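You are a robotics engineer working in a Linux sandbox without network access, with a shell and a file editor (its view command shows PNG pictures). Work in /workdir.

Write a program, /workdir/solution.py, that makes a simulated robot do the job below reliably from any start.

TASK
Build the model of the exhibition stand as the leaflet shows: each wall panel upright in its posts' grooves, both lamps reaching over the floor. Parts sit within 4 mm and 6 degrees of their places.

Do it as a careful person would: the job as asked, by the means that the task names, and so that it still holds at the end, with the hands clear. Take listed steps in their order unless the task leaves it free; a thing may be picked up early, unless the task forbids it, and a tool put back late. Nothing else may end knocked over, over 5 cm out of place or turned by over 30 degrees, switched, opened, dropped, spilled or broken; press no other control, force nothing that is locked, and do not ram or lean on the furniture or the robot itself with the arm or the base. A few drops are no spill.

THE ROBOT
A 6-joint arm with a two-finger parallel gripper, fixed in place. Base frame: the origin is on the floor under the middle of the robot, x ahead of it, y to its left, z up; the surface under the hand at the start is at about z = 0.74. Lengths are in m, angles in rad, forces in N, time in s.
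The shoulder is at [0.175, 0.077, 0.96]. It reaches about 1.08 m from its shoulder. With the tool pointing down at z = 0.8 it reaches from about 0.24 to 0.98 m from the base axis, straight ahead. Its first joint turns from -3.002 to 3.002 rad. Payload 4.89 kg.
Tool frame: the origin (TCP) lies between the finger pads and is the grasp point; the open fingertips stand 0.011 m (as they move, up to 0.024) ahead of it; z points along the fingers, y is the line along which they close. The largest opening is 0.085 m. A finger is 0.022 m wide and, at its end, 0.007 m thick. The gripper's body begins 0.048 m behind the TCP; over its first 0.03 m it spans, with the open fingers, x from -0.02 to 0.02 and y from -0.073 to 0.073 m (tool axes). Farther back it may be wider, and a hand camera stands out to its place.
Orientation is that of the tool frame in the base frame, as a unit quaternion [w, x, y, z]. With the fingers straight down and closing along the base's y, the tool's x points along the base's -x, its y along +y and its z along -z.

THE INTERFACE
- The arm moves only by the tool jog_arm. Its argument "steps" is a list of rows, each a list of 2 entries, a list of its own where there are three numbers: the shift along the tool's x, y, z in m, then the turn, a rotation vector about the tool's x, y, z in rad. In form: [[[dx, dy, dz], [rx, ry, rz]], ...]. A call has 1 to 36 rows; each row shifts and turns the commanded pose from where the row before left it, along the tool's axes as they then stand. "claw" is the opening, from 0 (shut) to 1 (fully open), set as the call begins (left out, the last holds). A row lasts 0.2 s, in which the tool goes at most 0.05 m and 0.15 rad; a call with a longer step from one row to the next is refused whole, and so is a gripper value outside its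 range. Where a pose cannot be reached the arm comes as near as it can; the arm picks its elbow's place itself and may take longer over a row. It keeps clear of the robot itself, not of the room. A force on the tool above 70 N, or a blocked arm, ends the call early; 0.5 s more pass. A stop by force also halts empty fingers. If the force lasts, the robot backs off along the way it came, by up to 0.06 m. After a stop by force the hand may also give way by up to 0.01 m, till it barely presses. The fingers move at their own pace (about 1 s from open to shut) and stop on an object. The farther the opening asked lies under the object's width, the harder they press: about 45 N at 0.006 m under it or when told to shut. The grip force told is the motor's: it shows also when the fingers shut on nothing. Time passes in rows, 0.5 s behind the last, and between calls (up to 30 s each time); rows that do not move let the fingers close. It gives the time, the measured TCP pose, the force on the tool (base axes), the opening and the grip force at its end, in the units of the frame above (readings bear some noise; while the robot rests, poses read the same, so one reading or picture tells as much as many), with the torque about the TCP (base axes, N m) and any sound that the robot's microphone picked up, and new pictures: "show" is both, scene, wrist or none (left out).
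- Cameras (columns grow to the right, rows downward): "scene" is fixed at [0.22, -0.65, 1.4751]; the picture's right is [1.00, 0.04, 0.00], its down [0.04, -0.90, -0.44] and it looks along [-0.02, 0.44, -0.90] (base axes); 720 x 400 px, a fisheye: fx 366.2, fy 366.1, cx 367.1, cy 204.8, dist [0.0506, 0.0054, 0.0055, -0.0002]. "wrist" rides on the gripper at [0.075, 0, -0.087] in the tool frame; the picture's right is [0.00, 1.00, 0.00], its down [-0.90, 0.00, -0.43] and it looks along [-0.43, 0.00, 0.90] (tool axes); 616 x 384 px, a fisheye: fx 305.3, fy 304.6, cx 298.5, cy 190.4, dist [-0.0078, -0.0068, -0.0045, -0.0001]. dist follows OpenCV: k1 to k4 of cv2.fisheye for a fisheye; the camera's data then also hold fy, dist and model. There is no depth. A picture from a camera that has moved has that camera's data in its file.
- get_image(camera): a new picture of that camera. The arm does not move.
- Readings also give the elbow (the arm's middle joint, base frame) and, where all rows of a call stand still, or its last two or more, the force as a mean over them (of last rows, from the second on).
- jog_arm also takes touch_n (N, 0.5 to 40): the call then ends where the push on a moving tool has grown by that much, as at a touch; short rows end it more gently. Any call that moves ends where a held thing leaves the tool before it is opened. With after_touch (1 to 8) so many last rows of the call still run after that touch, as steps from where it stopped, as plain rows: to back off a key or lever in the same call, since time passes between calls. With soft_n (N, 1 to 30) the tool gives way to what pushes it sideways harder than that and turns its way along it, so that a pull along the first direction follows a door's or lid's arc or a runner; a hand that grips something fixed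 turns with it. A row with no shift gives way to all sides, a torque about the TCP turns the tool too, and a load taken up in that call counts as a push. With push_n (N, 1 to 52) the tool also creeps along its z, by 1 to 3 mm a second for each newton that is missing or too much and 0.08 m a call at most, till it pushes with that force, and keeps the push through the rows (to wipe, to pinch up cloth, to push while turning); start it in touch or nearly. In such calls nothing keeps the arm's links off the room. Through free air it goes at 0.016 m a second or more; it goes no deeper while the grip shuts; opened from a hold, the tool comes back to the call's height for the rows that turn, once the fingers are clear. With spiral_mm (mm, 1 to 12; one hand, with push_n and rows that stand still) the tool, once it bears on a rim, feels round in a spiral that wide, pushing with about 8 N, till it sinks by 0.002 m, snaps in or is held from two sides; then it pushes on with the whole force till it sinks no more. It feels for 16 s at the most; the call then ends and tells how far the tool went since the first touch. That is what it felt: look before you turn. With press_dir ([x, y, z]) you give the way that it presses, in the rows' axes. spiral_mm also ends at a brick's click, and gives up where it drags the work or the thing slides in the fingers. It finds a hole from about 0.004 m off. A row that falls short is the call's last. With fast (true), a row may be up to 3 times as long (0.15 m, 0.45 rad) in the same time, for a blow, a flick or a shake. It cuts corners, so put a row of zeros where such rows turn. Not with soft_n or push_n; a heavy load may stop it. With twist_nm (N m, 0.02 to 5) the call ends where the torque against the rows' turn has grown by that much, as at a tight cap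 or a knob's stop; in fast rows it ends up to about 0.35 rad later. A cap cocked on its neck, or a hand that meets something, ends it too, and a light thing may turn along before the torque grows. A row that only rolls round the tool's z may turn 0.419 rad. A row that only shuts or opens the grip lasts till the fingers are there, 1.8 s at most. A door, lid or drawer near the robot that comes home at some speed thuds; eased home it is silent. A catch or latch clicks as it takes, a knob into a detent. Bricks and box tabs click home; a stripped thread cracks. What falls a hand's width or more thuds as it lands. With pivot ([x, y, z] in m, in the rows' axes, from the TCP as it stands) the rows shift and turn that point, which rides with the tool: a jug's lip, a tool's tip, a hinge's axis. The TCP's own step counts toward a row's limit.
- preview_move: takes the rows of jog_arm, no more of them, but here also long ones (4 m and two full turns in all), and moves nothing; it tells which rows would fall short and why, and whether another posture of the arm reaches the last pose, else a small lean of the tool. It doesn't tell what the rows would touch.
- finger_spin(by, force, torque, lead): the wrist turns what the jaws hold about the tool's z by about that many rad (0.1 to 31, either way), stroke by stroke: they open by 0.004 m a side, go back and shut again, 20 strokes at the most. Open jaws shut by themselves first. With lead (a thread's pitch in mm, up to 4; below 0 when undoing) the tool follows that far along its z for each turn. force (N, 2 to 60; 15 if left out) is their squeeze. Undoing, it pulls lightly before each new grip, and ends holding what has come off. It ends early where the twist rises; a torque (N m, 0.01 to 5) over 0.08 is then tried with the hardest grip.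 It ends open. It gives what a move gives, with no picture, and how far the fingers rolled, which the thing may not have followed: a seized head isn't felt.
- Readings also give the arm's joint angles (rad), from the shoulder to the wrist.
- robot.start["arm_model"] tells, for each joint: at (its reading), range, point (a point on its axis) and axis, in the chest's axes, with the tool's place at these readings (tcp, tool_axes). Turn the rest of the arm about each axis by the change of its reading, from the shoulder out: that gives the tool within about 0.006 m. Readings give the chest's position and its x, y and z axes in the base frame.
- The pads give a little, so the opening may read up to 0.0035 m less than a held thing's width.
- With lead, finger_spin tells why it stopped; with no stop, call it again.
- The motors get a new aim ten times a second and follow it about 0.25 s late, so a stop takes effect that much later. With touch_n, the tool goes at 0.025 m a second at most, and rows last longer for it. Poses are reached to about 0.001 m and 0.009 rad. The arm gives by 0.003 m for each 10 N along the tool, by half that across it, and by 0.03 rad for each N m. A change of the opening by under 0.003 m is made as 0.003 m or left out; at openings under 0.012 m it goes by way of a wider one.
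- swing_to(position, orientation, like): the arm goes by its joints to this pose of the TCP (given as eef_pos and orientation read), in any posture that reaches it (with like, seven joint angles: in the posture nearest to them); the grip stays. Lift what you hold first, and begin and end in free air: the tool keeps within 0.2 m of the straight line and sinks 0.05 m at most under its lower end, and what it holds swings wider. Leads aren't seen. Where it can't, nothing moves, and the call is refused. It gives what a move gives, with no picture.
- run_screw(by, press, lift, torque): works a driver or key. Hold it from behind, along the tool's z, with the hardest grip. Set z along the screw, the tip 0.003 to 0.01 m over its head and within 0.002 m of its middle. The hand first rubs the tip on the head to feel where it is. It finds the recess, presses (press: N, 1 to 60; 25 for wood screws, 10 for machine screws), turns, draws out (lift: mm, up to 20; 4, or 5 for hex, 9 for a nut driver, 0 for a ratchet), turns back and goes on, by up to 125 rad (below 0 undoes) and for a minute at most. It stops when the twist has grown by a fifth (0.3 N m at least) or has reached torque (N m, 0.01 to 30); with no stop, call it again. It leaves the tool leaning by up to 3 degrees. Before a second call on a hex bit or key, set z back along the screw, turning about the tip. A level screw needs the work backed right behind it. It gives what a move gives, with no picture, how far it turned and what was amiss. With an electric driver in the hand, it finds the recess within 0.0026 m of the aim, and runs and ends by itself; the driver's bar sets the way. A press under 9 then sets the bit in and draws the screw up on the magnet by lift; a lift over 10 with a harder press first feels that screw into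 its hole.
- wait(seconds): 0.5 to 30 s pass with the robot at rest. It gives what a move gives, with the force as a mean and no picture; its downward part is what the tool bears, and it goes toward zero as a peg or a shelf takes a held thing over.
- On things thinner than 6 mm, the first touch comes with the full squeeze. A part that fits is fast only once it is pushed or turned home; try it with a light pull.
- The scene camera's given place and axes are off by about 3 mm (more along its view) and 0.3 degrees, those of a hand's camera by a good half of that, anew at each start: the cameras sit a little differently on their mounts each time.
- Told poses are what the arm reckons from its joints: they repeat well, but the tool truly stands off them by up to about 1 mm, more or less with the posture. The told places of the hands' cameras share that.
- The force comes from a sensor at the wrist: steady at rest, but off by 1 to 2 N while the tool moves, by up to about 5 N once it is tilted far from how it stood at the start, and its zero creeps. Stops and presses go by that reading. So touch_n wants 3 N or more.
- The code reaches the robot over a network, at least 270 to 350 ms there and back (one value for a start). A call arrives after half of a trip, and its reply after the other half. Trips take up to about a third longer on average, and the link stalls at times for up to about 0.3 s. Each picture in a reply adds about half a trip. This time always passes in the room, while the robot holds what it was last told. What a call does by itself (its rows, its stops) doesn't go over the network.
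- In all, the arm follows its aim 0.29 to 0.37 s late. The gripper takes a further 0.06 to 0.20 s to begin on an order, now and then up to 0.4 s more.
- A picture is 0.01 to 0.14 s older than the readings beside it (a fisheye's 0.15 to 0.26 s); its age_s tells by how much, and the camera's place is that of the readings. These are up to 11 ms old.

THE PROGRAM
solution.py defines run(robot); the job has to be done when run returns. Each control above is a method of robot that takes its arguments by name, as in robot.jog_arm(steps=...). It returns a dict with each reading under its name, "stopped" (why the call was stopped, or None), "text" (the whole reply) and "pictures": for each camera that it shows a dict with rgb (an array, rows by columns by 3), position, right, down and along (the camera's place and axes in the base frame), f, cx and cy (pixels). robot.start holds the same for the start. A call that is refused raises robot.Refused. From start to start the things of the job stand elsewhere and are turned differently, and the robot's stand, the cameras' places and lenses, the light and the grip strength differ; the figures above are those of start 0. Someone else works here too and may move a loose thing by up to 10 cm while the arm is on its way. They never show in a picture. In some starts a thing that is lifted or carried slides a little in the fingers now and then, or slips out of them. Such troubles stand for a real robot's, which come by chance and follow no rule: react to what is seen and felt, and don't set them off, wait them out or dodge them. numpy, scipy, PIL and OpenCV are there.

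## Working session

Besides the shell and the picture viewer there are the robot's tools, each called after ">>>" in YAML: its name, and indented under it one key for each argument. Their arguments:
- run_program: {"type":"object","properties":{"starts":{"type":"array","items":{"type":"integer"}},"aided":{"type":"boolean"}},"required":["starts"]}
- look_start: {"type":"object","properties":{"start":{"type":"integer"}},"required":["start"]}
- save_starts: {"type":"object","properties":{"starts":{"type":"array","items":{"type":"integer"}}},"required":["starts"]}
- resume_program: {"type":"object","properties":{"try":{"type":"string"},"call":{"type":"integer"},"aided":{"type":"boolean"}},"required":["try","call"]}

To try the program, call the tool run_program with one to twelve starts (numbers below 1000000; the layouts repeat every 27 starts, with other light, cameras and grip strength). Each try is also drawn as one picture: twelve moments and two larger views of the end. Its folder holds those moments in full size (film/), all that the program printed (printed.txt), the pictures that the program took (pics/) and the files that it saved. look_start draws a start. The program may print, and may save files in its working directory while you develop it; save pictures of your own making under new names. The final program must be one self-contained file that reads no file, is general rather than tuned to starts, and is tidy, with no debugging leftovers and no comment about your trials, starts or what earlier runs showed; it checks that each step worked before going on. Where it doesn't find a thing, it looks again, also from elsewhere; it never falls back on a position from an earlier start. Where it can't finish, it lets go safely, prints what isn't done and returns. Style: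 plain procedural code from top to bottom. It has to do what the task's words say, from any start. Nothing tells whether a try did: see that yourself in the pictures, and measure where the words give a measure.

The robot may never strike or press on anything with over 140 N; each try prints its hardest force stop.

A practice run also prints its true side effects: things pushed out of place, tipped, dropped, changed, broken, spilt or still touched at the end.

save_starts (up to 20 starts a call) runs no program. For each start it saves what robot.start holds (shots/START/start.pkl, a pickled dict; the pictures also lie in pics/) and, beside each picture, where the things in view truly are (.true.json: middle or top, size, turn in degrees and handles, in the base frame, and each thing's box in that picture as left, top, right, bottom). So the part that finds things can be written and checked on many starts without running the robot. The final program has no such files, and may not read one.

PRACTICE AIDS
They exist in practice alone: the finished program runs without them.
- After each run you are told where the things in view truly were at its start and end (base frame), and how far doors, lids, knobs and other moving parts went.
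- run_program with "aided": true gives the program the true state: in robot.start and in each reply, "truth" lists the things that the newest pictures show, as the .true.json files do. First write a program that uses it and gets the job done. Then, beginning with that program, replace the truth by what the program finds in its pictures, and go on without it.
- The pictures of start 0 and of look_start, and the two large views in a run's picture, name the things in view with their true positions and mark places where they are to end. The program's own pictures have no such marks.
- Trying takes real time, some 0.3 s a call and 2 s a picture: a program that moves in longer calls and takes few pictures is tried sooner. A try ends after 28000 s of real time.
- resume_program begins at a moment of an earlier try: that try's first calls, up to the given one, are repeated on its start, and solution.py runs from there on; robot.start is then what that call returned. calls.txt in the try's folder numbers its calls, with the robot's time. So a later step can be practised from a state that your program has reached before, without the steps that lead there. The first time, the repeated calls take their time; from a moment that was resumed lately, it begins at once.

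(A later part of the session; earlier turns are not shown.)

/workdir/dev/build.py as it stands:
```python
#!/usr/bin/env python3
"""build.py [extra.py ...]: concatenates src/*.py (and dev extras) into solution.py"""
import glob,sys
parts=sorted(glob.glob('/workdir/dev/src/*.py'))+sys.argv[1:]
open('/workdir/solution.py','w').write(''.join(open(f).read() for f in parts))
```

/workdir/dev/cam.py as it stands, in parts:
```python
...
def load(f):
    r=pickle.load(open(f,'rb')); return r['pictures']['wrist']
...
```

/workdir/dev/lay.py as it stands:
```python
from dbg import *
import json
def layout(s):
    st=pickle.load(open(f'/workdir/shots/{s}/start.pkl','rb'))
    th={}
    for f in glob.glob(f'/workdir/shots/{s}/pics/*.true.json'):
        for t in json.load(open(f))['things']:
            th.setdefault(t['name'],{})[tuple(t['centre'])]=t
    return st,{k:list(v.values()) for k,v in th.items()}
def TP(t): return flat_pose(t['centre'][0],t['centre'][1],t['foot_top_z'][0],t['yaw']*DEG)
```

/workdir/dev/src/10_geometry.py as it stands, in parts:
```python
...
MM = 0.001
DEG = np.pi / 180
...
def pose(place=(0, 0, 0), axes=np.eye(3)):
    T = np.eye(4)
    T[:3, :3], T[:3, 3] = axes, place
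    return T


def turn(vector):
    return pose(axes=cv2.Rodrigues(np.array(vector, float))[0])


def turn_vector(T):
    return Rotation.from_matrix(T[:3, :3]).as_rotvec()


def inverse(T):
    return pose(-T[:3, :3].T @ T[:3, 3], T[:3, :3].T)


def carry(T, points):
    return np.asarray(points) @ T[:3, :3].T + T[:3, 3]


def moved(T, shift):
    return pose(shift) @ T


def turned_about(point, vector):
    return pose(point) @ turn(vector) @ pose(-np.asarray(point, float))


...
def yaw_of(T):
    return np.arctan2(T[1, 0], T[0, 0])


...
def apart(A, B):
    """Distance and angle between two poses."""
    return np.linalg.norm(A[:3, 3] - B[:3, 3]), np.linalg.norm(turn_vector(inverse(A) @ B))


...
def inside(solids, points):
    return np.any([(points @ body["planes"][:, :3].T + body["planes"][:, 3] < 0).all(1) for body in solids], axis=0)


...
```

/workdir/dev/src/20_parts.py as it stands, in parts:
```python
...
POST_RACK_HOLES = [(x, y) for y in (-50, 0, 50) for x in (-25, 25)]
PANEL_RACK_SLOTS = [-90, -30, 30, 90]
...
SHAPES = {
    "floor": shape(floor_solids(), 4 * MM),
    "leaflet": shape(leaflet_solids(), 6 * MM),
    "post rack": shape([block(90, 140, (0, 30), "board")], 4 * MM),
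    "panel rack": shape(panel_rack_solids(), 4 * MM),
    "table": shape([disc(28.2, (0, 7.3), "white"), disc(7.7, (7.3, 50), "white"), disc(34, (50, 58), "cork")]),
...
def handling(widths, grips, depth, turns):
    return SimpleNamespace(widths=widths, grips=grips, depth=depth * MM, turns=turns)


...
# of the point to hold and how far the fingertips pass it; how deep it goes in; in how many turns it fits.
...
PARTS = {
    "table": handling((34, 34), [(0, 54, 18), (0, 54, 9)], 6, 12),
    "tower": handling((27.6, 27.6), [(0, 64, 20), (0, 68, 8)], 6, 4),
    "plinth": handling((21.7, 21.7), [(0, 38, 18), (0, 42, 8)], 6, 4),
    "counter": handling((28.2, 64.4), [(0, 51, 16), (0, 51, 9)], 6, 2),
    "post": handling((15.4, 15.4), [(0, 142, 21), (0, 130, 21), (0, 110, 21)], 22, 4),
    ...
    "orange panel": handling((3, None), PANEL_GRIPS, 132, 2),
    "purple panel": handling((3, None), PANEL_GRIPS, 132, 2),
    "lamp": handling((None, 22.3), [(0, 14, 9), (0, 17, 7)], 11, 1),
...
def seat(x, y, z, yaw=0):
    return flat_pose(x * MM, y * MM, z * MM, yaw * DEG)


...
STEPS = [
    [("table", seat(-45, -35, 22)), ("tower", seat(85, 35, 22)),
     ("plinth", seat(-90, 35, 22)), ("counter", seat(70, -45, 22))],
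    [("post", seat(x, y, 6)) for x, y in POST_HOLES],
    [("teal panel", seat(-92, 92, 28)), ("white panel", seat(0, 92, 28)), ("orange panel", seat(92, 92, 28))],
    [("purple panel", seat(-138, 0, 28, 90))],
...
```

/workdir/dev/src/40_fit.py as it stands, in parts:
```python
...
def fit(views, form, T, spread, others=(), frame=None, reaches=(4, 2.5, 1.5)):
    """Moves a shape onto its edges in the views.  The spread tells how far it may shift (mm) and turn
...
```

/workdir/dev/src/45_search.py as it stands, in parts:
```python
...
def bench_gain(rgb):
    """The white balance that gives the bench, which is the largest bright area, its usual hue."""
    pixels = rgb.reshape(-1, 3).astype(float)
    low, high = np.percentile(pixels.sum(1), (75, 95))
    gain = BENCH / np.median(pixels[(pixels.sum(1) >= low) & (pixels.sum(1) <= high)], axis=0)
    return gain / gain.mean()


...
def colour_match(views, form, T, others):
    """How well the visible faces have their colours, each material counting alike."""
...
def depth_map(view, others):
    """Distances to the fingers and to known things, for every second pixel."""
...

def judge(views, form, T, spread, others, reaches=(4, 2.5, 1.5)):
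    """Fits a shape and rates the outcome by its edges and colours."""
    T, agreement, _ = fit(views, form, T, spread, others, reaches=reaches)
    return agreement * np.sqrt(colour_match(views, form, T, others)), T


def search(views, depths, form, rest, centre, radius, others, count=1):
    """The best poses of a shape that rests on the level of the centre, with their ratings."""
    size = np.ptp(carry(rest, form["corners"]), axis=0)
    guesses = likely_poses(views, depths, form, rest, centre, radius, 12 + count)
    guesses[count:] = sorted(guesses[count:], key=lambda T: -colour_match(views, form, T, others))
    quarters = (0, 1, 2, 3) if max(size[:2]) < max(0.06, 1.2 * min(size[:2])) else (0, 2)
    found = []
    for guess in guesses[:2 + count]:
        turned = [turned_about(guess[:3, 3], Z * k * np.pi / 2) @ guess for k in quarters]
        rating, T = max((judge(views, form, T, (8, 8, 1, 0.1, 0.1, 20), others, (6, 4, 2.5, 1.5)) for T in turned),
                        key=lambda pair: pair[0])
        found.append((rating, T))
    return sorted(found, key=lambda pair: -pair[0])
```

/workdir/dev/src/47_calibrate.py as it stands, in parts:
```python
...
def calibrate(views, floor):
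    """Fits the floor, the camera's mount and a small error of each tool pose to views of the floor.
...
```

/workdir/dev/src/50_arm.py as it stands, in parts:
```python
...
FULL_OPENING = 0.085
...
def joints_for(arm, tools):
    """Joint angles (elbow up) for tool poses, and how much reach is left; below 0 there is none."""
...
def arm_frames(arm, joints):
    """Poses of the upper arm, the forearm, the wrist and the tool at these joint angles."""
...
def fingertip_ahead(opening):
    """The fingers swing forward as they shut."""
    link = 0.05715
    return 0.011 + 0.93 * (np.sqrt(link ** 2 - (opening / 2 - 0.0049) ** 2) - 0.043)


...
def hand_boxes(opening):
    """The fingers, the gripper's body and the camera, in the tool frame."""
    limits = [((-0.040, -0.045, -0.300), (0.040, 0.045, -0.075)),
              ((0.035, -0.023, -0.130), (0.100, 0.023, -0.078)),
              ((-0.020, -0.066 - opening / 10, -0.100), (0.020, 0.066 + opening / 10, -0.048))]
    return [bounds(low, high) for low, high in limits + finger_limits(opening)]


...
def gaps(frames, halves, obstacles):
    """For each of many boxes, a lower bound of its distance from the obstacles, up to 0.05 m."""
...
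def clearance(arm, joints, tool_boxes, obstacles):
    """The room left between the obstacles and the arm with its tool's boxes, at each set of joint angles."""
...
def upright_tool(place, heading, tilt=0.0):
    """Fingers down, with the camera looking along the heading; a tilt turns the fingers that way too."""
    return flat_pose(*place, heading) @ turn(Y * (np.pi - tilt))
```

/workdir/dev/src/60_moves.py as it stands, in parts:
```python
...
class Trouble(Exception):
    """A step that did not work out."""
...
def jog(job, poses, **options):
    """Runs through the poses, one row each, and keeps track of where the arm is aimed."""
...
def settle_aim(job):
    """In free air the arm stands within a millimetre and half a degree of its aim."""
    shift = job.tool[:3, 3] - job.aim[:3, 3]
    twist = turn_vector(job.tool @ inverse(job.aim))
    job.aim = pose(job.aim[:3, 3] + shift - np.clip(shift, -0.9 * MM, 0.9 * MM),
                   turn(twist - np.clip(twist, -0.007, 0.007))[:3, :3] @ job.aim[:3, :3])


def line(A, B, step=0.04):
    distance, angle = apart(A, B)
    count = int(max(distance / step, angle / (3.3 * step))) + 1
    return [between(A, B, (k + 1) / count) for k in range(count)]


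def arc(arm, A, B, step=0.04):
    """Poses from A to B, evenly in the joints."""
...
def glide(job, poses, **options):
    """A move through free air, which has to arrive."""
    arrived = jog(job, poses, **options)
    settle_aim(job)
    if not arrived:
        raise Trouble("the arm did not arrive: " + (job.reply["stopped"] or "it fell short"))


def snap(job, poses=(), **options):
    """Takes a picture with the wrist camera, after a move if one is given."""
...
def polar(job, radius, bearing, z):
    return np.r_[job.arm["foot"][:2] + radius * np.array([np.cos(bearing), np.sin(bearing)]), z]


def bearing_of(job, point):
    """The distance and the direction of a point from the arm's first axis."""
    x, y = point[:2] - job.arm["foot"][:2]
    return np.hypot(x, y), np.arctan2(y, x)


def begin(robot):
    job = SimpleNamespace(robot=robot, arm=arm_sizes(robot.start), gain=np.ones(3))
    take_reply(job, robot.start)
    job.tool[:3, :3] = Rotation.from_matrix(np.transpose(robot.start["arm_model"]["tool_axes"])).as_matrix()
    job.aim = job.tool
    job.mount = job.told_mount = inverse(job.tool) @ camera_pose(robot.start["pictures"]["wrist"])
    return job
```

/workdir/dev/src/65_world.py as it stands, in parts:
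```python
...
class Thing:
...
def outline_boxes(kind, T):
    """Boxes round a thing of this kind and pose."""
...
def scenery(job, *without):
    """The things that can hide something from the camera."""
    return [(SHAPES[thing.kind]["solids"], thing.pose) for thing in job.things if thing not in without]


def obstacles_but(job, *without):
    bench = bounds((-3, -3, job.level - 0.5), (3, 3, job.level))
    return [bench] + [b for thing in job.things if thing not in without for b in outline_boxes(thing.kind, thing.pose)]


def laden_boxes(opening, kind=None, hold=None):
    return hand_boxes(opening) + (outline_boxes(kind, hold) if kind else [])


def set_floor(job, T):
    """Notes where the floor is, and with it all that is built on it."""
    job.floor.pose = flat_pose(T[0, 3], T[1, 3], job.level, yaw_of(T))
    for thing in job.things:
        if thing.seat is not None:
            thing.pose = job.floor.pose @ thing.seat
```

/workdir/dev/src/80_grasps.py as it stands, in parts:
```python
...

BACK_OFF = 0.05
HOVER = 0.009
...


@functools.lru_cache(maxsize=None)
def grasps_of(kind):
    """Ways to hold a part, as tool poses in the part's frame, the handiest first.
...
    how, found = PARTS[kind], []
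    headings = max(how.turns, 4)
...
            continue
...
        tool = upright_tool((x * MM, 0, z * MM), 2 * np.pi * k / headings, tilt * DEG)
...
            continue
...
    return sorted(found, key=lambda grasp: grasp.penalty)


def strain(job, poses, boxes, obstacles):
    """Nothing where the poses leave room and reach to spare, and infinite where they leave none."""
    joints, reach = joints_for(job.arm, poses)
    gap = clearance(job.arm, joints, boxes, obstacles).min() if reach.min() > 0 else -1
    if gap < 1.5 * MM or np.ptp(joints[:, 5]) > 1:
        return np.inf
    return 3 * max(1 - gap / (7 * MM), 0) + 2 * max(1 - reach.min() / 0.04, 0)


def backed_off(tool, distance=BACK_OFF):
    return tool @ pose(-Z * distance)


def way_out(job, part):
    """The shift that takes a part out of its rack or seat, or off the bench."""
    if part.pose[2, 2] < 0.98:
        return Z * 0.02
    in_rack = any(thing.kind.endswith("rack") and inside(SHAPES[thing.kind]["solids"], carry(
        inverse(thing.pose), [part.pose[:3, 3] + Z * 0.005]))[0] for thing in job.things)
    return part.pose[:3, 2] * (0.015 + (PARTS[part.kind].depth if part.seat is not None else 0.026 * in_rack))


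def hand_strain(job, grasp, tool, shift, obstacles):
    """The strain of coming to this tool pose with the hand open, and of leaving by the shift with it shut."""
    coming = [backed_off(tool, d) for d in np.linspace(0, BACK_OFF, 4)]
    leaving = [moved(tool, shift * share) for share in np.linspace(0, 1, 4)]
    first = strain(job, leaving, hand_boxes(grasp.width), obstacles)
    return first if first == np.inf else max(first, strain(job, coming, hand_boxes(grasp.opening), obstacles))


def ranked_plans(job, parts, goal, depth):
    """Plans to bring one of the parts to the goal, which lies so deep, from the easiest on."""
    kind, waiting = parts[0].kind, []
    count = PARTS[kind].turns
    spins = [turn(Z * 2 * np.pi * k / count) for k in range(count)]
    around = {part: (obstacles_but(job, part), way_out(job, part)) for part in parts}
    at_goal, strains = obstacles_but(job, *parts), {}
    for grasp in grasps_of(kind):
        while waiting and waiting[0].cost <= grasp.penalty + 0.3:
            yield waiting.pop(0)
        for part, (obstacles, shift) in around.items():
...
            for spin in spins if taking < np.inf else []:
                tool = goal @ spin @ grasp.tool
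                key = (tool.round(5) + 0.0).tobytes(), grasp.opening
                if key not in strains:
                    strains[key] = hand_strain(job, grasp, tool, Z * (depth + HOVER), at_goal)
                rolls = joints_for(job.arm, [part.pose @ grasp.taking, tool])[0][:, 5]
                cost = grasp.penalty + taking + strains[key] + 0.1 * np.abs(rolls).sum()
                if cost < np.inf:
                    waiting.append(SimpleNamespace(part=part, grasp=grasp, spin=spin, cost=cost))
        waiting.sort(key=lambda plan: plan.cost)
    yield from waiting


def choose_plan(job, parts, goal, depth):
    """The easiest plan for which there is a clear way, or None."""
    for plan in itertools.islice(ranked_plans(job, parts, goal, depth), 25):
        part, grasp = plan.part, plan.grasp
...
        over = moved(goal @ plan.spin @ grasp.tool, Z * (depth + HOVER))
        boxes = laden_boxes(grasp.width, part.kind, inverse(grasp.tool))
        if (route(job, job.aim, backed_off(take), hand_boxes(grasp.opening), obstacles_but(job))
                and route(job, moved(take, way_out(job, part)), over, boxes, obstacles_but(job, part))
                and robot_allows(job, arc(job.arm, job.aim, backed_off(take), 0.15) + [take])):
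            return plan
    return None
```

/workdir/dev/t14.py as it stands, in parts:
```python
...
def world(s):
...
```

```bash
cd /workdir/dev; cat > src/70_routes.py <<'E'


# ---------------------------------------------------------------- ways through the room

def room(job, poses, boxes, obstacles):
    """The clearance at each of the tool's poses; below 0 also where it is out of reach."""
    joints, reach = joints_for(job.arm, poses)
    return np.where(reach > 0, clearance(job.arm, joints, boxes, obstacles), -1.0)


def joint_span(first, second):
    """About how far the hand goes between two sets of joint angles."""
    return np.linalg.norm((second - first) * (0.8, 0.8, 0.5, 0.35, 0.35, 0.15), axis=-1)


def lifts(job, T, boxes, obstacles):
    """Poses straight above T to which the way is free."""
    column = [moved(T, Z * height) for height in np.arange(0, 0.255, 0.01)]
    free = room(job, column, boxes, obstacles)
    top = max(np.logical_and.accumulate(free >= min(free[0] - MM, 4 * MM)).sum() - 1, 0)
    return [column[k] for k in (0, 4, 8, 13, 19) if k < top] + [column[top]]


def clear_test(job, ends, boxes, obstacles, margin):
    """A test for joint moves: they keep the margin, or gain it on leaving an end that has less."""
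    at_ends = clearance(job.arm, ends, boxes, obstacles)

    def is_clear(first, second):
        joints = np.linspace(first, second, int(joint_span(first, second) / 0.01) + 2)
        wanted = np.min([free - MM + 0.08 * joint_span(end, joints) for end, free in zip(ends, at_ends)], axis=0)
        return (clearance(job.arm, joints, boxes, obstacles) >= np.clip(wanted, 2.5 * MM, margin)).all()

    return is_clear


def detour(job, ends, is_clear):
    """Grows trees of clear joint moves from both ends till they meet; gives the corners between, or None."""
    chance = np.random.default_rng(0)
    trees = [[[ends[0]]], [[ends[1]]]]
    for k in range(300):
        grown, other = trees[k % 2], trees[1 - k % 2]
        wish = ends[0] + np.clip(chance.uniform(-0.5, 1.5), 0, 1) * (ends[1] - ends[0])
        wish = wish + chance.normal((0, -0.25, 0.15, 0, 0, 0), (0.15, 0.2, 0.3, 0.35, 0.2, 0.4))
        path = min(grown, key=lambda path: joint_span(path[-1], wish))
        new = path[-1] + (wish - path[-1]) * min(chance.uniform(0.04, 0.3) / joint_span(path[-1], wish), 1)
        joints, reach = joints_for(job.arm, arm_frames(job.arm, new)[3])
        if reach[0] > 0 and np.allclose(joints[0], new, atol=0.01) and is_clear(path[-1], new):
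            grown.append(path + [new])
            meeting = min(other, key=lambda path: joint_span(path[-1], new))
            if is_clear(new, meeting[-1]):
                corners = (path + [new] + meeting[::-1])[::1 - 2 * (k % 2)]
                for j in range(len(corners) - 2, 0, -1):
                    if is_clear(corners[j - 1], corners[j + 1]):
                        del corners[j]
                return list(arm_frames(job.arm, corners)[3][1:-1])
    return None


def route(job, A, B, boxes, obstacles):
    """The corners of a clear way: straight up from A, by the joints, and straight down to B.  Or None."""
    def cost(pair):
        lowest = [min((T @ frame)[2, 3] - np.abs((T @ frame)[2, :3]) @ half for frame, half in boxes) for T in pair]
        too_low = np.maximum(job.level + 0.19 - np.array(lowest), 0).sum()
        return pair[0][2, 3] + pair[1][2, 3] + too_low * min(30 * apart(A, B)[0], 4)

    if joints_for(job.arm, B)[1][0] <= 0:
        return None
    ups, downs = lifts(job, A, boxes, obstacles), lifts(job, B, boxes, obstacles)
    for up, down in sorted(itertools.product(ups, downs), key=cost):
        ends = joints_for(job.arm, [up, down])[0]
        if clear_test(job, ends, boxes, obstacles, 20 * MM)(*ends):
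            return [A, up, down, B]
    ends = joints_for(job.arm, [ups[-1], downs[-1]])[0]
    for margin in (20 * MM, 8 * MM):
        corners = detour(job, ends, clear_test(job, ends, boxes, obstacles, margin))
        if corners is not None:
            return [A, ups[-1], *corners, downs[-1], B]
    return None


def way_to(job, goal, opening=None):
    """The rows of a clear way from here to the goal, with a rest at each corner."""
    if job.held:
        boxes = laden_boxes(job.width, job.held.kind, job.hold)
    else:
        boxes = hand_boxes(job.width) + hand_boxes(opening or job.width)[2:]
    corners = route(job, job.aim, goal, boxes, obstacles_but(job, job.held))
    if corners is None:
        raise Trouble("there is no clear way")
    rows = []
    for k, (A, B) in enumerate(zip(corners, corners[1:])):
        if max(apart(A, B)) > 1e-6:
            upright = k in (0, len(corners) - 2)
            rows += (line(A, B, 0.03) if upright else arc(job.arm, A, B, 0.04 if len(corners) == 4 else 0.025))
            rows += [B] * 2
    return rows[:-2]


def robot_allows(job, poses):
    """Whether the robot's own body leaves room for the arm on the way through these poses."""
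    stations = [job.aim] + poses
    steps = [inverse(A) @ B for A, B in zip(stations, stations[1:])]
    rows = [[step[:3, 3].tolist(), turn_vector(step).tolist()] for step in steps]
    try:
        return "robot's body" not in job.robot.preview_move(steps=rows)["text"]
    except job.robot.Refused:
        return True
E
python3 - <<'E'
p='src/80_grasps.py'; s=open(p).read()
a=s.index('@functools.lru_cache(maxsize=None)\ndef grasps_of'); b=s.index('def strain(')
s=s[:a]+'''@functools.lru_cache(maxsize=None)
def grasps_of(kind):
    """Ways to hold a part, as tool poses in the part's frame, the handiest first.
    Jaws that come askew turn a small part square as they shut."""
    how, found = PARTS[kind], []
    headings = max(how.turns, 4)
    for k, tilt, (rank, (x, z, bite)) in itertools.product(range(headings), TILTS, enumerate(how.grips)):
        if how.widths[k % 2] is None:
            continue
        width = how.widths[k % 2] * MM
        tool = upright_tool((x * MM, 0, z * MM), 2 * np.pi * k / headings, tilt * DEG)
        tool = tool @ pose(Z * (bite * MM - fingertip_ahead(width)))
        frames, halves = map(np.array, zip(*hand_boxes(width)[:3]))
        if gaps(tool @ frames, halves, outline_boxes(kind, np.eye(4))).min() < 4 * MM:
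            continue
        penalty = (tilt / 25 if tilt >= 0 else 0.5 - tilt / 15) + 0.5 * min(rank, 2) + (width > 0.06)
        found += [SimpleNamespace(tool=tool, taking=turn(Z * skew * DEG) @ tool, width=width, penalty=penalty + extra,
                                  opening=min(width * (1 + abs(skew) / 80) + 2 * gap * MM, FULL_OPENING))
                  for gap, skew, extra in ((9, 0, 0), (4, 0, 0.8), (4, 20, 4), (4, -20, 4))
                  if skew == 0 or kind in ("tower", "plinth", "lamp")]
    return sorted(found, key=lambda grasp: grasp.penalty)


'''+s[b:]
s=s.replace("HOVER = 0.009\n","HOVER = 0.009\nTILTS = (0, 5, 10, 15, 20, 25, 30, 37, 45, 60, -5, -10, -15, -22, -30, -45)\n")
s=s.replace("taking = hand_strain(job, grasp, part.pose @ grasp.tool, shift, obstacles)","taking = hand_strain(job, grasp, part.pose @ grasp.taking, shift, obstacles)")
s=s.replace("[part.pose @ grasp.tool, tool]","[part.pose @ grasp.taking, tool]").replace("take = part.pose @ grasp.tool\n","take = part.pose @ grasp.taking\n")
s=s.replace("BACK_OFF = 0.055","BACK_OFF = 0.05")
open(p,'w').write(s)
p='src/20_parts.py'; s=open(p).read()
s=s.replace("[(0, 64, 20), (0, 64, 9)]","[(0, 64, 20), (0, 68, 8)]").replace("[(0, 38, 18), (0, 40, 9)]","[(0, 38, 18), (0, 42, 8)]")
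s=s.replace("PANEL_GRIPS = [(0, 104, 22), (0, 90, 22), (-20, 90, 22), (20, 90, 22)]","PANEL_GRIPS = [(0, 104, 22), (0, 86, 22), (-15, 90, 22), (15, 90, 22)]")
open(p,'w').write(s)
E
sed -i "s/    job.things.append(Thing('leaflet'.*/    if s not in (4,22,24): job.things.append(Thing('leaflet',B@pose((-.28,max(.16,Fb[1,3]+.17),0))))/" t14.py
(python3 t14.py 2 3 4 5 6 8 > /tmp/a.txt 2>&1 &  python3 t14.py 13 14 17 18 22 24 > /tmp/b.txt 2>&1; wait); cat /tmp/a.txt /tmp/b.txt
cat > t17.py <<'E'
from t14 import *
for s in (2,5,6,17,3,18,13):
    job,n=world(s); F=job.floor.pose.copy(); r,b=bearing_of(job,F[:3,3])
    for step in STEPS[:2]:
        for kind,S in step:
            ps=[t for t in job.things if t.kind==kind and t.seat is None]
            if ps: ps[0].seat=S
    o=[]
    for d in (0,10,20,30,40,45):
        set_floor(job,moved(F,-d*MM*np.array([np.cos(b),np.sin(b),0])))
        fr,h=outline_boxes('floor',moved(job.floor.pose,Z*.002))[0]
        g=gaps(fr[None],h[None],[q for t in job.things if t.seat is None and t.kind!='floor' for q in outline_boxes(t.kind,t.pose)])[0]
        c=[]
        for kind,S in STEPS[2]+STEPS[3]:
            p=next(ranked_plans(job,[t for t in job.things if t.kind==kind],job.floor.pose@S,.132),None); c.append(f'{p.cost:.1f}' if p else '-')
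        o.append(f'{d}:[{g*1e3:.0f}] '+','.join(c))
    print(s,round(r,3),' | '.join(o),flush=True)
E
python3 t17.py
```

```text
2 6 pli0.1 tow0.2 tab0.2 cou0.2 pos3.3 pos0.6 pos2.4 pos0.2 pos1.6 pos0.4 tea-NONE whi4.8 ora2.9 pur2.6 lam? lam? bea0.8 4
3 6 pli0.2 tow0.2 tab0.2 cou0.3 pos2.6 pos0.5 pos1.8 pos0.1 pos0.1 pos0.1 tea2.1 whi1.5 ora0.9 pur0.8 lam? lam? bea0.8 3
4 6 pli2.7 tow0.2 tab0.2 cou0.3 pos1.9 pos0.3 pos1.8 pos0.1 pos0.1 pos0.1 tea1.3 whi0.7 ora0.7 pur0.4 lam? lam? bea0.8 2
5 6 pli0.2 tow0.1 tab0.1 cou0.3 pos3.1 pos0.4 pos2.2 pos0.2 pos1.4 pos0.5 tea-NONE whi3.0 ora2.4 pur4.9 lam? lam? bea0.8 4
6 6 pli0.0 tow5.3 tab0.2 cou0.2 pos3.0 pos0.5 pos0.5 pos0.7 pos1.8 pos0.7 tea-NONE whi-NONE ora-NONE pur1.8 lam? lam? bea0.8 3
8 6 pli7.3 tow0.3 tab0.2 cou0.3 pos1.8 pos0.0 pos1.8 pos0.1 pos0.1 pos0.1 tea0.3 whi0.3 ora0.3 pur0.2 lam? lam? bea0.8 2
13 6 cou0.4 tab0.0 tow0.2 pli0.3 pos3.5 pos0.2 pos1.8 pos0.1 pos1.3 pos0.5 ora0.3 whi0.2 tea1.4 pur3.7 lam? lam? bea2.8 4
14 6 pli0.2 tow4.7 tab0.1 cou0.2 pos1.8 pos0.2 pos1.8 pos0.1 pos0.1 pos0.1 tea0.4 whi0.3 ora0.3 pur0.4 lam? lam? bea0.8 2
17 6 pli0.3 tow0.1 tab0.1 cou? pos3.3 pos0.7 pos0.5 pos0.6 pos1.2 pos0.2 tea-NONE whi-NONE ora-NONE pur-NONE lam2.6 lam? bea0.8 3
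18 6 pli0.2 tow2.4 tab0.0 cou0.3 pos2.2 pos0.3 pos0.1 pos0.1 pos1.6 pos0.5 tea2.1 whi1.5 ora1.2 pur2.6 lam? lam? bea0.8 3
22 6 tow1.3 pli0.2 cou0.2 tab0.0 pos2.2 pos0.3 pos0.2 pos0.1 pos0.4 pos0.3 ora1.9 whi1.5 tea1.4 pur0.2 lam? lam? bea0.8 2
24 6 pli3.3 tow0.2 tab0.1 cou1.4 pos2.6 pos0.1 pos1.7 pos0.1 pos0.1 pos0.1 tea1.3 whi0.5 ora0.3 pur0.9 lam? lam? bea0.8 3
2 0.804 0:[19] -,4.8,2.9,2.6 | 10:[9] -,2.8,2.2,2.6 | 20:[-1] 4.5,2.4,1.7,2.6 | 30:[-11] 2.7,1.9,1.3,2.6 | 40:[-20] 2.2,1.4,0.8,2.6 | 45:[-20] 2.0,1.2,0.6,2.6
5 0.794 0:[21] -,3.0,2.4,4.9 | 10:[12] 4.6,2.5,1.9,4.9 | 20:[2] 3.0,2.0,1.4,4.9 | 30:[-8] 2.5,1.5,1.0,4.7 | 40:[-17] 2.0,1.1,0.5,3.9 | 45:[-20] 1.8,0.9,0.3,3.7
6 0.799 0:[47] -,-,-,1.8 | 10:[46] -,5.6,4.2,1.8 | 20:[45] 3.1,2.6,2.3,1.8 | 30:[45] 2.5,1.9,1.8,1.8 | 40:[44] 2.0,1.4,1.3,1.8 | 45:[44] 1.8,1.2,1.1,1.8
17 0.81 0:[39] -,-,-,- | 10:[35] -,-,-,- | 20:[25] 6.7,3.9,3.1,- | 30:[15] 4.5,2.5,2.5,- | 40:[5] 4.0,1.9,2.0,- | 45:[0] 3.8,1.7,1.8,-
3 0.761 0:[18] 2.1,1.5,0.9,0.8 | 10:[16] 1.6,1.0,0.5,0.8 | 20:[15] 1.2,0.5,0.3,0.8 | 30:[14] 0.8,0.3,0.3,0.8 | 40:[13] 0.5,0.3,0.3,0.8 | 45:[12] 0.3,0.3,0.3,0.8
18 0.76 0:[32] 2.1,1.5,1.2,2.6 | 10:[22] 1.6,1.0,0.7,2.6 | 20:[13] 1.2,0.5,0.3,2.6 | 30:[3] 0.9,0.3,0.3,2.6 | 40:[-7] 0.9,0.3,0.3,2.6 | 45:[-12] 0.9,0.3,0.3,2.6
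13 0.809 0:[27] 1.4,0.2,0.3,3.7 | 10:[25] 1.4,0.2,0.3,3.7 | 20:[23] 1.4,0.2,0.3,3.7 | 30:[21] 1.4,0.2,0.3,3.7 | 40:[20] 1.4,0.2,0.3,3.7 | 45:[19] 1.4,0.2,0.3,3.7
```

```bash
cd /workdir/dev; cat > src/75_survey.py <<'E'


# ---------------------------------------------------------------- looking round

PANELS = [kind for kind in PARTS if kind.endswith("panel")]
LOOSE = ["beam", "counter", "tower", "table", "plinth", "lamp", "lamp"]


def look_from(job, goals, count=99):
    """Pictures from the first of these poses to which there is a way."""
    views = []
    for goal in goals:
        if len(views) < count:
            try:
                views.append(snap(job, way_to(job, goal, FULL_OPENING), claw=1))
            except Trouble:
                continue
    return views


def look_at(job, point, distance, count):
    """Pictures of a point from several sides."""
    goals = []
    for side, tilt in ((0, 0.1), (1.2, 0.1), (-1.2, 0.1), (0, 0.55), (0.6, 0.55), (-0.6, 0.55), (0, -0.3), (0, 0.9)):
        T = upright_tool((0, 0, 0), bearing_of(job, point)[1] + side, tilt)
        T = moved(T, point - carry(T @ job.mount, Z * distance))
        if room(job, [T], hand_boxes(FULL_OPENING), obstacles_but(job))[0] > 20 * MM:
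            goals.append(T)
    return look_from(job, goals, count)


def look_over_bench(job, turned=0.0):
    """Two rows of pictures across the bench, on both sides of the floor."""
    radius, bearing = bearing_of(job, job.floor.pose[:3, 3])
    far = np.clip(radius + 0.07, 0.62, 0.79)
    stations = [(radius - 0.17, bearing + side / radius, 1.15) for side in (-0.33, 0, 0.33)]
    stations += [(far, bearing + side / far, 1.09) for side in (0.44, 0.22, 0, -0.22, -0.44)]
    return look_from(job, [upright_tool(polar(job, r, b, z), b + turned) for r, b, z in stations])


def best_in(job, views, kind, centre, radius, rest=np.eye(4), without=(), count=2):
    """The rating and the pose of the best match for a kind of thing on the bench round a centre."""
    others = scenery(job, *without)
    depths = [depth_map(view, others) for view in views]
    found = search(views, depths, SHAPES[kind], rest, np.r_[centre[:2], job.level], radius, others, count)
    return found[0] if found else (0, None)


def find_floor(job):
    """Looks ahead and to both sides till the floor shows."""
    bearing = bearing_of(job, job.tool[:3, 3])[1]
    glide(job, line(job.aim, moved(job.aim, Z * max(1.15 - job.aim[2, 3], 0))), claw=1)
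    for side, radius in itertools.product((0, 0.7, -0.7, 1.4, -1.4, 2.1, -2.1), (0.5, 0.62)):
        for view in look_from(job, [upright_tool(polar(job, radius, bearing + side, 1.2), bearing + side, 0.1)]):
            view["gain"] = bench_gain(view["rgb"])
            rating, T = best_in(job, [view], "floor", carry(view["eye"], Z * 0.55), 0.6)
            if rating > 0.55:
                job.floor = Thing("floor", T)
                job.things.append(job.floor)
                return
    raise Trouble("the floor is not to be seen")


def calibration_views(job):
    """Close pictures of the floor with the hand turned and tilted in several ways."""
    middle = job.floor.pose[:3, 3] * (1, 1, 0) + Z * (job.level + 0.23)
    goals = []
    for side, tilt, back in ((0, 0, 0.05), (0, 0.45, 0.12), (1.57, 0, 0.04), (1.57, -0.5, -0.12),
                             (-1.57, 0, 0.04), (-1.57, -0.5, -0.12), (2.7, 0, 0.04)):
        heading = bearing_of(job, middle)[1] + side
        goals.append(upright_tool(middle - back * turn(Z * heading)[:3, 0], heading, tilt))
    return look_from(job, goals)


def note_racked_parts(job, views, rack):
    """Notes the posts in their rack's holes, or the panels in the slots where their colours show."""
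    if rack.kind == "post rack":
        job.things += [Thing("post", rack.pose @ seat(x, y, 4)) for x, y in POST_RACK_HOLES]
        return
    guesses = [rack.pose @ seat(x, y, 0, yaw) for x, y in ((0, 0), (10, 10), (10, -10), (-10, 10), (-10, -10))
               for yaw in (0, 90)]
    rack.pose = max((judge(views, SHAPES[rack.kind], T, (4, 4, 1, 0.1, 0.1, 3), scenery(job, rack)) for T in guesses),
                    key=lambda found: found[0])[1]
    panels = [Thing("white panel", rack.pose @ seat(0, y, 4)) for y in PANEL_RACK_SLOTS]
    job.things += panels
    match = {(panel, kind): colour_match(views, SHAPES[kind], panel.pose, scenery(job, panel))
             for panel in panels for kind in PANELS}
    order = max(itertools.permutations(PANELS), key=lambda kinds: sum(match[pair] for pair in zip(panels, kinds)))
    for panel, kind in zip(panels, order):
        panel.kind = kind
    for panel in panels:
        panel.pose = fit(views, SHAPES[panel.kind], panel.pose, (2, 1, 1, 2, 0.2, 1), scenery(job, panel),
                         panel.pose)[0]


def survey(job):
    """Finds the floor, sets the camera's mount right on it, and notes all else on the bench."""
    find_floor(job)
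    views = look_over_bench(job)
    job.gain = np.median([bench_gain(view["rgb"]) for view in views], axis=0)
    for view in views:
        view["gain"] = job.gain
    rating, T = best_in(job, views, "floor", job.floor.pose[:3, 3], 0.15, without=[job.floor])
    if rating > 0.4:
        set_floor(job, T)
    floor, correction = calibrate(views + calibration_views(job), job.floor.pose)
    job.mount, job.level = job.mount @ correction, floor[2, 3]
    set_floor(job, floor)
    missing = ["leaflet", "post rack", "panel rack"] + LOOSE
    for turned in (None, 1.2, -1.2):
        if missing and turned:
            views = views[:8] + look_over_bench(job, turned)
        for kind in list(missing):
            rating, T = best_in(job, views, kind, floor[:3, 3], 0.65, count=4 if kind == "leaflet" else 2)
            if rating > (0.2 if kind == "panel rack" or turned == -1.2 else 0.3):
                missing.remove(kind)
                job.things.append(Thing(kind, T))
                if kind.endswith("rack"):
                    note_racked_parts(job, views, job.things[-1])
    job.bench_views = views[:8]


def find_again(job, thing):
    """Looks for a thing that is not where it was: first near that place, then all over the bench."""
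    gone = [thing] + [part for part in job.things if thing is job.floor and part.seat is not None]
    for radius in (0.15, 0.65):
        centre = (thing if radius < 0.5 else job.floor).pose[:3, 3]
        views = look_at(job, centre, 0.4, 3) if radius < 0.5 else look_over_bench(job)
        if views:
            rating, T = max([judge(views, SHAPES[thing.kind], thing.pose, (3, 3, 1, 2, 2, 5), scenery(job, *gone)),
                             best_in(job, views, thing.kind, centre, radius, without=gone)],
                            key=lambda found: found[0])
            if rating > 0.3:
                thing.pose = T
                set_floor(job, job.floor.pose)
                return
    raise Trouble(f"the {thing.kind} is not to be seen")
E
cat > src/85_handle.py <<'E'


# ---------------------------------------------------------------- taking a part

def claw_for(opening):
    return float(np.clip(opening / FULL_OPENING, 0, 1))


def feel(job, goal, force, step, **options):
    """Goes straight to the goal and stops at a touch.  Tells whether it arrived."""
    return jog(job, line(job.aim, goal, step), touch_n=force, **options)


def still_there(job, part, view):
    """Measures a part in a close picture; False if it is not where it was thought to be."""
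    spread = (2, 2, 1, 3, 0.3, 2) if part.kind in PANELS else (3, 3, 1, 0.7, 0.7, 6)
    rating, T = judge([view], SHAPES[part.kind], part.pose, spread, scenery(job, part), (10, 6, 3, 1.5), part.pose)
    if rating > 0.25:
        part.pose = T
    return rating > 0.25


def take(job, plan):
    """Grasps the plan's part and lifts it out."""
    part, grasp = plan.part, plan.grasp
    claw = claw_for(grasp.opening)
    view = snap(job, way_to(job, backed_off(part.pose @ grasp.taking), grasp.opening), claw=claw)
    if not still_there(job, part, view):
        find_again(job, part)
        raise Trouble(f"the {part.kind} had moved")
    target = part.pose @ grasp.taking
    glide(job, line(job.aim, backed_off(target, BACK_OFF - 0.005)))
    if not feel(job, target, 5, 4 * MM):
        glide(job, line(job.aim, backed_off(target), 0.01))
        raise Trouble(f"the fingers met something on their way to the {part.kind}")
    settle_aim(job)
    jog(job, [job.aim], claw=0)
    if abs(job.width - grasp.width) > 2.5 * MM:
        jog(job, [job.aim], claw=claw)
        glide(job, line(job.aim, backed_off(target), 0.01))
        raise Trouble(f"the fingers did not get the {part.kind}")
    offset = inverse(target) @ job.tool
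    job.held, job.grasp = part, grasp
    job.hold = inverse(grasp.tool @ pose(offset[:3, 3] * (1, 0, 1)) @ turn(turn_vector(offset) * Y))
    shift, part.seat = way_out(job, part), None
    glide(job, line(job.aim, moved(job.aim, shift), 0.008))


# ---------------------------------------------------------------- putting a part in

def measure_hold(job, view):
    """Measures how the held part sits between the fingers."""
    form = SHAPES[job.held.kind]
    T, agreement, _ = fit([view], form, job.tool @ job.hold, (1.5, 0.6, 1.5, 0.2, 1, 0.2), frame=job.tool,
                          reaches=(8, 4, 2.5, 1.5))
    job.hold = inverse(job.tool) @ T
    return agreement


def measure_seat(job, view, place):
    """Where a seat of the floor lies in this picture."""
    others = scenery(job, job.floor, job.held) + ([(SHAPES[job.held.kind]["solids"], job.tool @ job.hold)]
                                                  if job.held else [])
    goal = job.floor.pose @ place
    floor, agreement, _ = fit([view], SHAPES["floor"], job.floor.pose, (2, 2, 1, 0.1, 0.1, 0.5), others,
                              pose(goal[:3, 3]), (8, 4, 2.5, 1.5))
    set_floor(job, floor)
    return floor @ place, agreement


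def steer(job, wanted, tolerance):
    """Brings the held part's underside over the wanted pose more finely than the arm's own steps."""
    chance = np.random.default_rng(job.robot_calls)
    for attempt in range(12):
        part = job.tool @ job.hold
        miss, twist = wanted[:3, 3] - part[:3, 3], turn_vector(wanted @ inverse(part))
        if np.abs(miss @ wanted[:3, :2]).max() < tolerance * (1 + attempt / 8) and abs(twist[2]) < 0.35 * DEG:
            return
        lean = np.r_[chance.uniform(-0.5, 0.5, 2) * DEG * (attempt > 0), 0]
        aim = moved(turned_about(part[:3, 3], twist + lean) @ job.tool, miss)
        jog(job, [aim])
        settle_aim(job)


def height_over(job, goal):
    return (job.tool @ job.hold)[2, 3] - goal[2, 3]


def poke(job, goal, depth):
    """Lowers the held part straight down; True if it comes to sit at the goal."""
    def lower_to(height, force, step):
        return feel(job, moved(job.aim, Z * (height - height_over(job, goal))), force, step)

    if depth > 0.008:
        if not lower_to(depth - 5 * MM, 4, MM):
            return False
        lower_to(3 * MM, 12, 4 * MM)
    lower_to(-3 * MM, 5 if depth < 0.008 else 10, MM)
    return height_over(job, goal) < 2.5 * MM


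def put_in(job, place):
    """Carries the held part to its seat and works it in."""
    part = job.held
    depth = PARTS[part.kind].depth

    def over(goal, height):
        return moved(goal, Z * (depth + height)) @ inverse(job.hold)

    goal = job.floor.pose @ place
    above = lifts(job, over(goal, HOVER), laden_boxes(job.width, part.kind, job.hold), obstacles_but(job, part))
    glide(job, way_to(job, above[min(1, len(above) - 1)]))
    feel(job, over(goal, HOVER), 5, 4 * MM)
    for attempt in range(5):
        view = snap(job)
        measure_hold(job, view)
        goal, agreement = measure_seat(job, view, place)
        glide(job, line(job.aim, over(goal, 3 * MM), 0.005))
        steer(job, moved(goal, Z * (depth + 3 * MM)), 0.25 * MM)
        if poke(job, goal, depth):
            return
        glide(job, line(job.aim, moved(job.aim, Z * (depth + HOVER - height_over(job, goal))), 0.008))
    raise Trouble(f"the {part.kind} does not go in")


def let_go(job):
    """Opens the fingers a little and draws them off the part; gives a picture of it."""
    part, job.held = job.held, None
    part.pose = job.tool @ job.hold
    jog(job, [job.aim], claw=claw_for(job.grasp.opening))
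    return snap(job, line(job.aim, backed_off(job.aim), 0.01))


def build_in(job, kind, place):
    parts = [thing for thing in job.things if thing.kind == kind and thing.seat is None]
    plan = choose_plan(job, parts, job.floor.pose @ place, PARTS[kind].depth)
    if plan is None:
        raise Trouble(f"there is no way to bring the {kind} to its place")
    take(job, plan)
    put_in(job, place @ plan.spin)
    view = let_go(job)
    plan.part.seat = place @ plan.spin
    goal, _ = measure_seat(job, view, plan.part.seat)
    judge([view], SHAPES[kind], goal, (1, 1, 1, 1, 1, 2), scenery(job, plan.part))
E
python3 - <<'E'
p='src/45_search.py'; s=open(p).read()
s=s.replace('''def judge(views, form, T, spread, others, reaches=(4, 2.5, 1.5)):
    """Fits a shape and rates the outcome by its edges and colours."""
    T, agreement, _ = fit(views, form, T, spread, others, reaches=reaches)''','''def judge(views, form, T, spread, others, reaches=(4, 2.5, 1.5), frame=None):
    """Fits a shape and rates the outcome by its edges and colours."""
    T, agreement, _ = fit(views, form, T, spread, others, frame, reaches)''')
s=s.replace("quarters = (0, 1, 2, 3) if max(size[:2]) < max(0.06, 1.2 * min(size[:2])) else (0, 2)","quarters = (0, 1, 2, 3) if max(size[:2]) < 0.06 else (0, 2)")
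open(p,'w').write(s)
p='src/60_moves.py'; s=open(p).read()
s=s.replace("gain=np.ones(3))","gain=np.ones(3), level=0.74, things=[],\n                          held=None, chance=np.random.default_rng(0))")
open(p,'w').write(s)
p='src/85_handle.py'; s=open(p).read()
s=s.replace("    chance = np.random.default_rng(job.robot_calls)\n","").replace("np.r_[chance.uniform","np.r_[job.chance.uniform")
open(p,'w').write(s)
p='src/80_grasps.py'; s=open(p).read()
a=s.index('def way_out'); b=s.index('def hand_strain')
s=s[:a]+'''def way_out(job, part):
    """The shift that takes a part out of its seat or rack, or off the bench."""
    depth = PARTS[part.kind].depth if part.seat is not None else 0
    for rack in job.things:
        if rack.kind.endswith("rack") and inside(SHAPES[rack.kind]["solids"], [(inverse(rack.pose) @ part.pose)[:3, 3]]):
            depth = job.level + SHAPES[rack.kind]["high"][2] - part.pose[2, 3]
    return part.pose[:3, 2] * (depth + 0.01) if part.pose[2, 2] > 0.98 else Z * 0.02


'''.replace("[(inverse(rack.pose) @ part.pose)[:3, 3]]","(inverse(rack.pose) @ part.pose)[None, :3, 3]")+s[b:]
open(p,'w').write(s)
p='src/20_parts.py'; s=open(p).read()
s=s.replace('"purple panel": handling((3, None), PANEL_GRIPS, 132, 2)','"purple panel": handling((3, None), PANEL_GRIPS + [(x, 92, 22) for x in (-40, 40, -62, 62)], 132, 2)')
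open(p,'w').write(s)
E
cat > x_log.py <<'E'


# ======== dev logging
import pickle, time, os, copy
np.set_printoptions(suppress=True, linewidth=220, precision=2)
DEV = SimpleNamespace(job=None, n=0, calls=0, t0=time.time(), fits=[], quiet=0)
def show(T): return f"{(T[:3,3]*1000).round(1)} yaw {yaw_of(T)/DEG:.1f} tilt {(T[:2,2]/DEG).round(1)}"
def tw(T): return f"{(T[:3,3]*1000).round(2)} {(turn_vector(T)/DEG).round(2)}"
def P(*a): print(f"[{DEV.calls}]", *a, flush=True)
def kind_of(form): return next((k for k, f in SHAPES.items() if f is form), '?')
class Counting:
    def __init__(s, r): s._r = r
    def __getattr__(s, k):
        v = getattr(s._r, k)
        if k in ('jog_arm', 'preview_move', 'wait', 'get_image'):
            def f(**kw):
                DEV.calls += 1
                r = v(**kw)
                if k == 'jog_arm' and r['stopped'] and 'touch' not in r['stopped']: P('   STOPPED', r['stopped'], r['contact_force'], r['grip_width'])
                if k == 'jog_arm':
                    for l in r['text'].split('\n'):
                        if 'sound' in l or 'heard' in l or 'thud' in l: P('   SOUND', l)
                return r
            return f
        return v
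def wrap(name, after=None, before=None):
    f = globals()[name]
    def g(*a, **k):
        b = before(*a, **k) if before else None
        try: r = f(*a, **k)
        except Trouble as e:
            if name in ('build_in', 'survey', 'way_to'): P('  TROUBLE in', name, e)
            raise
        if after: after(r, b, *a, **k)
        return r
    globals()[name] = g
def dump_view(v, job):
    d = {k: x for k, x in v.items() if k not in ('slopes', 'tones', 'rgb', 'truth')}
    d['png'] = cv2.imencode('.png', v['rgb'])[1]
    d['things'] = [(t.kind, t.pose.copy(), t is job.held) for t in job.things]; d['hold'] = getattr(job, 'hold', None); d['calls'] = DEV.calls
    d['truth'] = job.reply.get('truth')
    os.makedirs('v', exist_ok=True); pickle.dump(d, open(f'v/{DEV.calls:04d}.pkl', 'wb'))
wrap('snap', lambda r, b, job, *a, **k: dump_view(r, job))
wrap('best_in', lambda r, b, job, views, kind, *a, **k: P('  best', kind, round(r[0], 2), show(r[1]) if r[1] is not None else ''))
wrap('calibrate', lambda r, b, *a: P('  calibrate', len(a[0]), show(r[0]), tw(r[1])))
def checkpoint(job):
    d = {k: v for k, v in vars(job).items() if k not in ('robot', 'bench_views', 'reply')}
    d['things'] = [(t.kind, t.pose, t.seat) for t in job.things]; d['floor'] = job.things.index(job.floor); d['held'] = None; d.pop('grasp', None)
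    os.makedirs('c', exist_ok=True); pickle.dump(d, open(f'c/{DEV.calls:04d}.pkl', 'wb'))
def restore(robot, f):
    d = pickle.load(open(f, 'rb')); job = SimpleNamespace(**d); job.robot = robot
    job.things = [Thing(*t) for t in d['things']]; job.floor = job.things[d['floor']]; job.reply = robot.start
    DEV.calls = int(f[-8:-4]); return job
wrap('build_in', None, lambda job, kind, *a: (checkpoint(job), P('=====', kind, round(time.time() - DEV.t0), 's'))[0])
wrap('choose_plan', lambda r, b, job, *a: P('  plan', r and (round(float(r.cost), 1), tw(r.grasp.tool), round(r.grasp.opening, 3))))
wrap('way_to')
def _judge(r, b, views, form, T, *a, **k):
    if len(views) == 1 and DEV.job is not None: P('  judge', kind_of(form), round(r[0], 2), tw(inverse(T) @ r[1]))
wrap('judge', _judge)
wrap('take', lambda r, b, job, plan: P('  took', round(job.width * 1e3, 1), tw(job.grasp.tool @ job.hold)))
wrap('measure_hold', lambda r, b, job, view: P('  hold', np.round(r, 2), tw(job.hold @ inverse(b))), lambda job, view: job.hold)
wrap('measure_seat', lambda r, b, job, view, place: P('  seat', np.round(r[1], 2), tw(inverse(b) @ r[0])), lambda job, view, place: job.floor.pose @ place)
wrap('steer', lambda r, b, job, wanted, tol: P('  steer', DEV.calls - b, tw(inverse(wanted) @ job.tool @ job.hold)), lambda *a: DEV.calls)
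wrap('poke', lambda r, b, job, goal, depth: P('  POKE', job.held.kind, r, tw(inverse(goal) @ job.tool @ job.hold), job.reply['contact_force']))
E
cat > x_run1.py <<'E'

def run(robot):
    robot = Counting(robot)
    job = begin(robot)
    survey(job)
    DEV.job = job
    for step in STEPS:
        for kind, place in sorted(step, key=lambda pair: -bearing_of(job, (job.floor.pose @ pair[1])[:3, 3])[0]):
            for attempt in range(3):
                try:
                    build_in(job, kind, place)
                    break
                except Trouble as e:
                    if job.held: return
    snap(job, way_to(job, moved(job.aim, Z*0.1)))
    P('done', round(time.time() - DEV.t0))
E
python3 build.py x_log.py x_run1.py; python3 -c "
import sys; sys.path.insert(0,'/workdir'); import solution"; python3 t14.py 17 5
```

```text
17 6 pli0.3 tow0.1 tab0.1 cou? pos3.3 pos0.7 pos0.5 pos0.6 pos1.2 pos0.2 tea-NONE whi-NONE ora-NONE pur-NONE lam2.6 lam? bea0.8 4
5 6 pli0.2 tow0.1 tab0.1 cou0.3 pos3.1 pos0.4 pos2.2 pos0.2 pos1.4 pos0.4 tea-NONE whi3.0 ora2.4 pur4.8 lam? lam? bea0.8 4
```

>>> run_program:
  starts: [1]

```text
start 1: the program ran to its end; ended at 778 s after 313 calls; force stops 0; side effects: sm teal is still touched; picture: runs/015_start1/film.png
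truly, at the start (base frame, m): model floor middle [0.504, 0.555, 0.754], turned -45.0 degrees; grooved post middle [0.668, 0.414, 0.821], turned -45.0 degrees; grooved post middle [0.704, 0.378, 0.821], turned -45.0 degrees; grooved post middle [0.704, 0.449, 0.821], turned -45.0 degrees; grooved post middle [0.739, 0.414, 0.821], turned -45.0 degrees; grooved post middle [0.739, 0.484, 0.821], turned -45.0 degrees; grooved post middle [0.774, 0.449, 0.821], turned -45.0 degrees; white wall panel middle [0.206, 0.73, 0.804], turned -45.0 degrees; orange wall panel middle [0.249, 0.772, 0.804], turned -45.0 degrees; teal wall panel middle [0.291, 0.815, 0.804], turned -45.0 degrees; purple wall panel middle [0.331, 0.854, 0.804], turned -45.0 degrees; model counter middle [0.588, 0.319, 0.766], turned 40.0 degrees; model plinth middle [0.77, 0.335, 0.765], turned 94.0 degrees; model tower middle [0.582, 0.241, 0.778], turned -53.0 degrees; model table middle [0.808, 0.202, 0.769], turned 108.0 degrees; fascia beam middle [0.373, 0.462, 0.751], turned -51.0 degrees
truly, at the end (base frame, m): model floor middle [0.504, 0.555, 0.754], turned -45.0 degrees; grooved post middle [0.602, 0.587, 0.823], turned 45.0 degrees; grooved post middle [0.536, 0.392, 0.823], turned 45.0 degrees; grooved post middle [0.667, 0.522, 0.823], turned -45.0 degrees; grooved post middle [0.342, 0.589, 0.823], turned -45.0 degrees; grooved post middle [0.473, 0.718, 0.823], turned -45.0 degrees; grooved post middle [0.537, 0.653, 0.823], turned -45.0 degrees; white wall panel middle [0.206, 0.73, 0.804], turned -45.0 degrees; orange wall panel middle [0.249, 0.772, 0.804], turned -45.0 degrees; teal wall panel middle [0.489, 0.701, 0.979], turned -45.0 degrees; purple wall panel middle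 [0.331, 0.854, 0.804], turned -45.0 degrees; model counter middle [0.521, 0.474, 0.788], turned -45.0 degrees; model plinth middle [0.466, 0.644, 0.787], turned 45.0 degrees; model tower middle [0.589, 0.519, 0.8], turned 135.0 degrees; model table middle [0.448, 0.563, 0.791], turned 70.0 degrees; fascia beam middle [0.373, 0.462, 0.751], turned -51.0 degrees
[284]   steer 6 [-0.37 -0.05 -0.29] [ 0.39  0.2  -0.08]
[286]    STOPPED stopped in row 5: the force on the tool changed by as much as was asked; the commanded pose now lies on the row's line, as far along as the tool got [-0.4, 1.2, -0.7] 0.0027
[287]    STOPPED stopped in row 9: the force on the tool changed by as much as was asked; the commanded pose now lies on the row's line, as far along as the tool got [-0.5, 0.7, -0.5] 0.0027
[287]   POKE teal panel False [ -1.22   0.96 119.51] [0.61 0.29 0.06] [-0.5, 0.7, -0.5]
[289]   hold 0.35 [ 1.74 -0.08  0.44] [0.13 1.45 0.04]
[289]   seat 0.95 [-0.06 -0.2   0.11] [ 0.04 -0.03  0.01]
[296]   steer 6 [ 0.44 -0.39  0.19] [-0.57 -0.44 -0.11]
[298]    STOPPED stopped in row 6: the force on the tool changed by as much as was asked; the commanded pose now lies on the row's line, as far along as the tool got [-0.6, 1.5, -0.8] 0.0027
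[299]    STOPPED stopped in row 8: the force on the tool changed by as much as was asked; the commanded pose now lies on the row's line, as far along as the tool got [-0.6, 0.5, 0.8] 0.0027
[299]   POKE teal panel False [ -0.13   0.2  117.4 ] [-0.27  0.31 -0.12] [-0.6, 0.5, 0.8]
[301]   hold 0.31 [ 1.33 -0.06  0.02] [-0.09  1.48  0.01]
[301]   seat 0.97 [-0.01 -0.09  0.01] [ 0.   -0.04 -0.05]
[302]   steer 0 [0.14 0.19 0.8 ] [-0.08  0.05  0.02]
[304]    STOPPED stopped in row 6: the force on the tool changed by as much as was asked; the commanded pose now lies on the row's line, as far along as the tool got [-0.5, 0.8, -1.1] 0.0027
[305]    STOPPED stopped in row 7: the force on the tool changed by as much as was asked; the commanded pose now lies on the row's line, as far along as the tool got [-0.6, 0.6, -0.2] 0.0027
[305]   POKE teal panel False [  0.22   0.57 116.56] [0.04 0.35 0.02] [-0.6, 0.6, -0.2]
[307]   hold 0.26 [1.47 0.06 0.02] [ 0.09  1.61 -0.07]
[307]   seat 0.96 [-0.15  0.11 -0.21] [ 0.02 -0.03  0.04]
[309]   steer 1 [-0.14  0.24  0.05] [ 0.26 -0.09 -0.01]
[311]    STOPPED stopped in row 6: the force on the tool changed by as much as was asked; the commanded pose now lies on the row's line, as far along as the tool got [0.0, 0.3, 0.0] 0.0027
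[312]    STOPPED stopped in row 8: the force on the tool changed by as much as was asked; the commanded pose now lies on the row's line, as far along as the tool got [0.1, -0.3, -0.1] 0.0027
[312]   POKE teal panel False [  0.38   1.12 117.  ] [0.13 0.23 0.1 ] [0.1, -0.3, -0.1]
[313]   TROUBLE in build_in the teal panel does not go in
```

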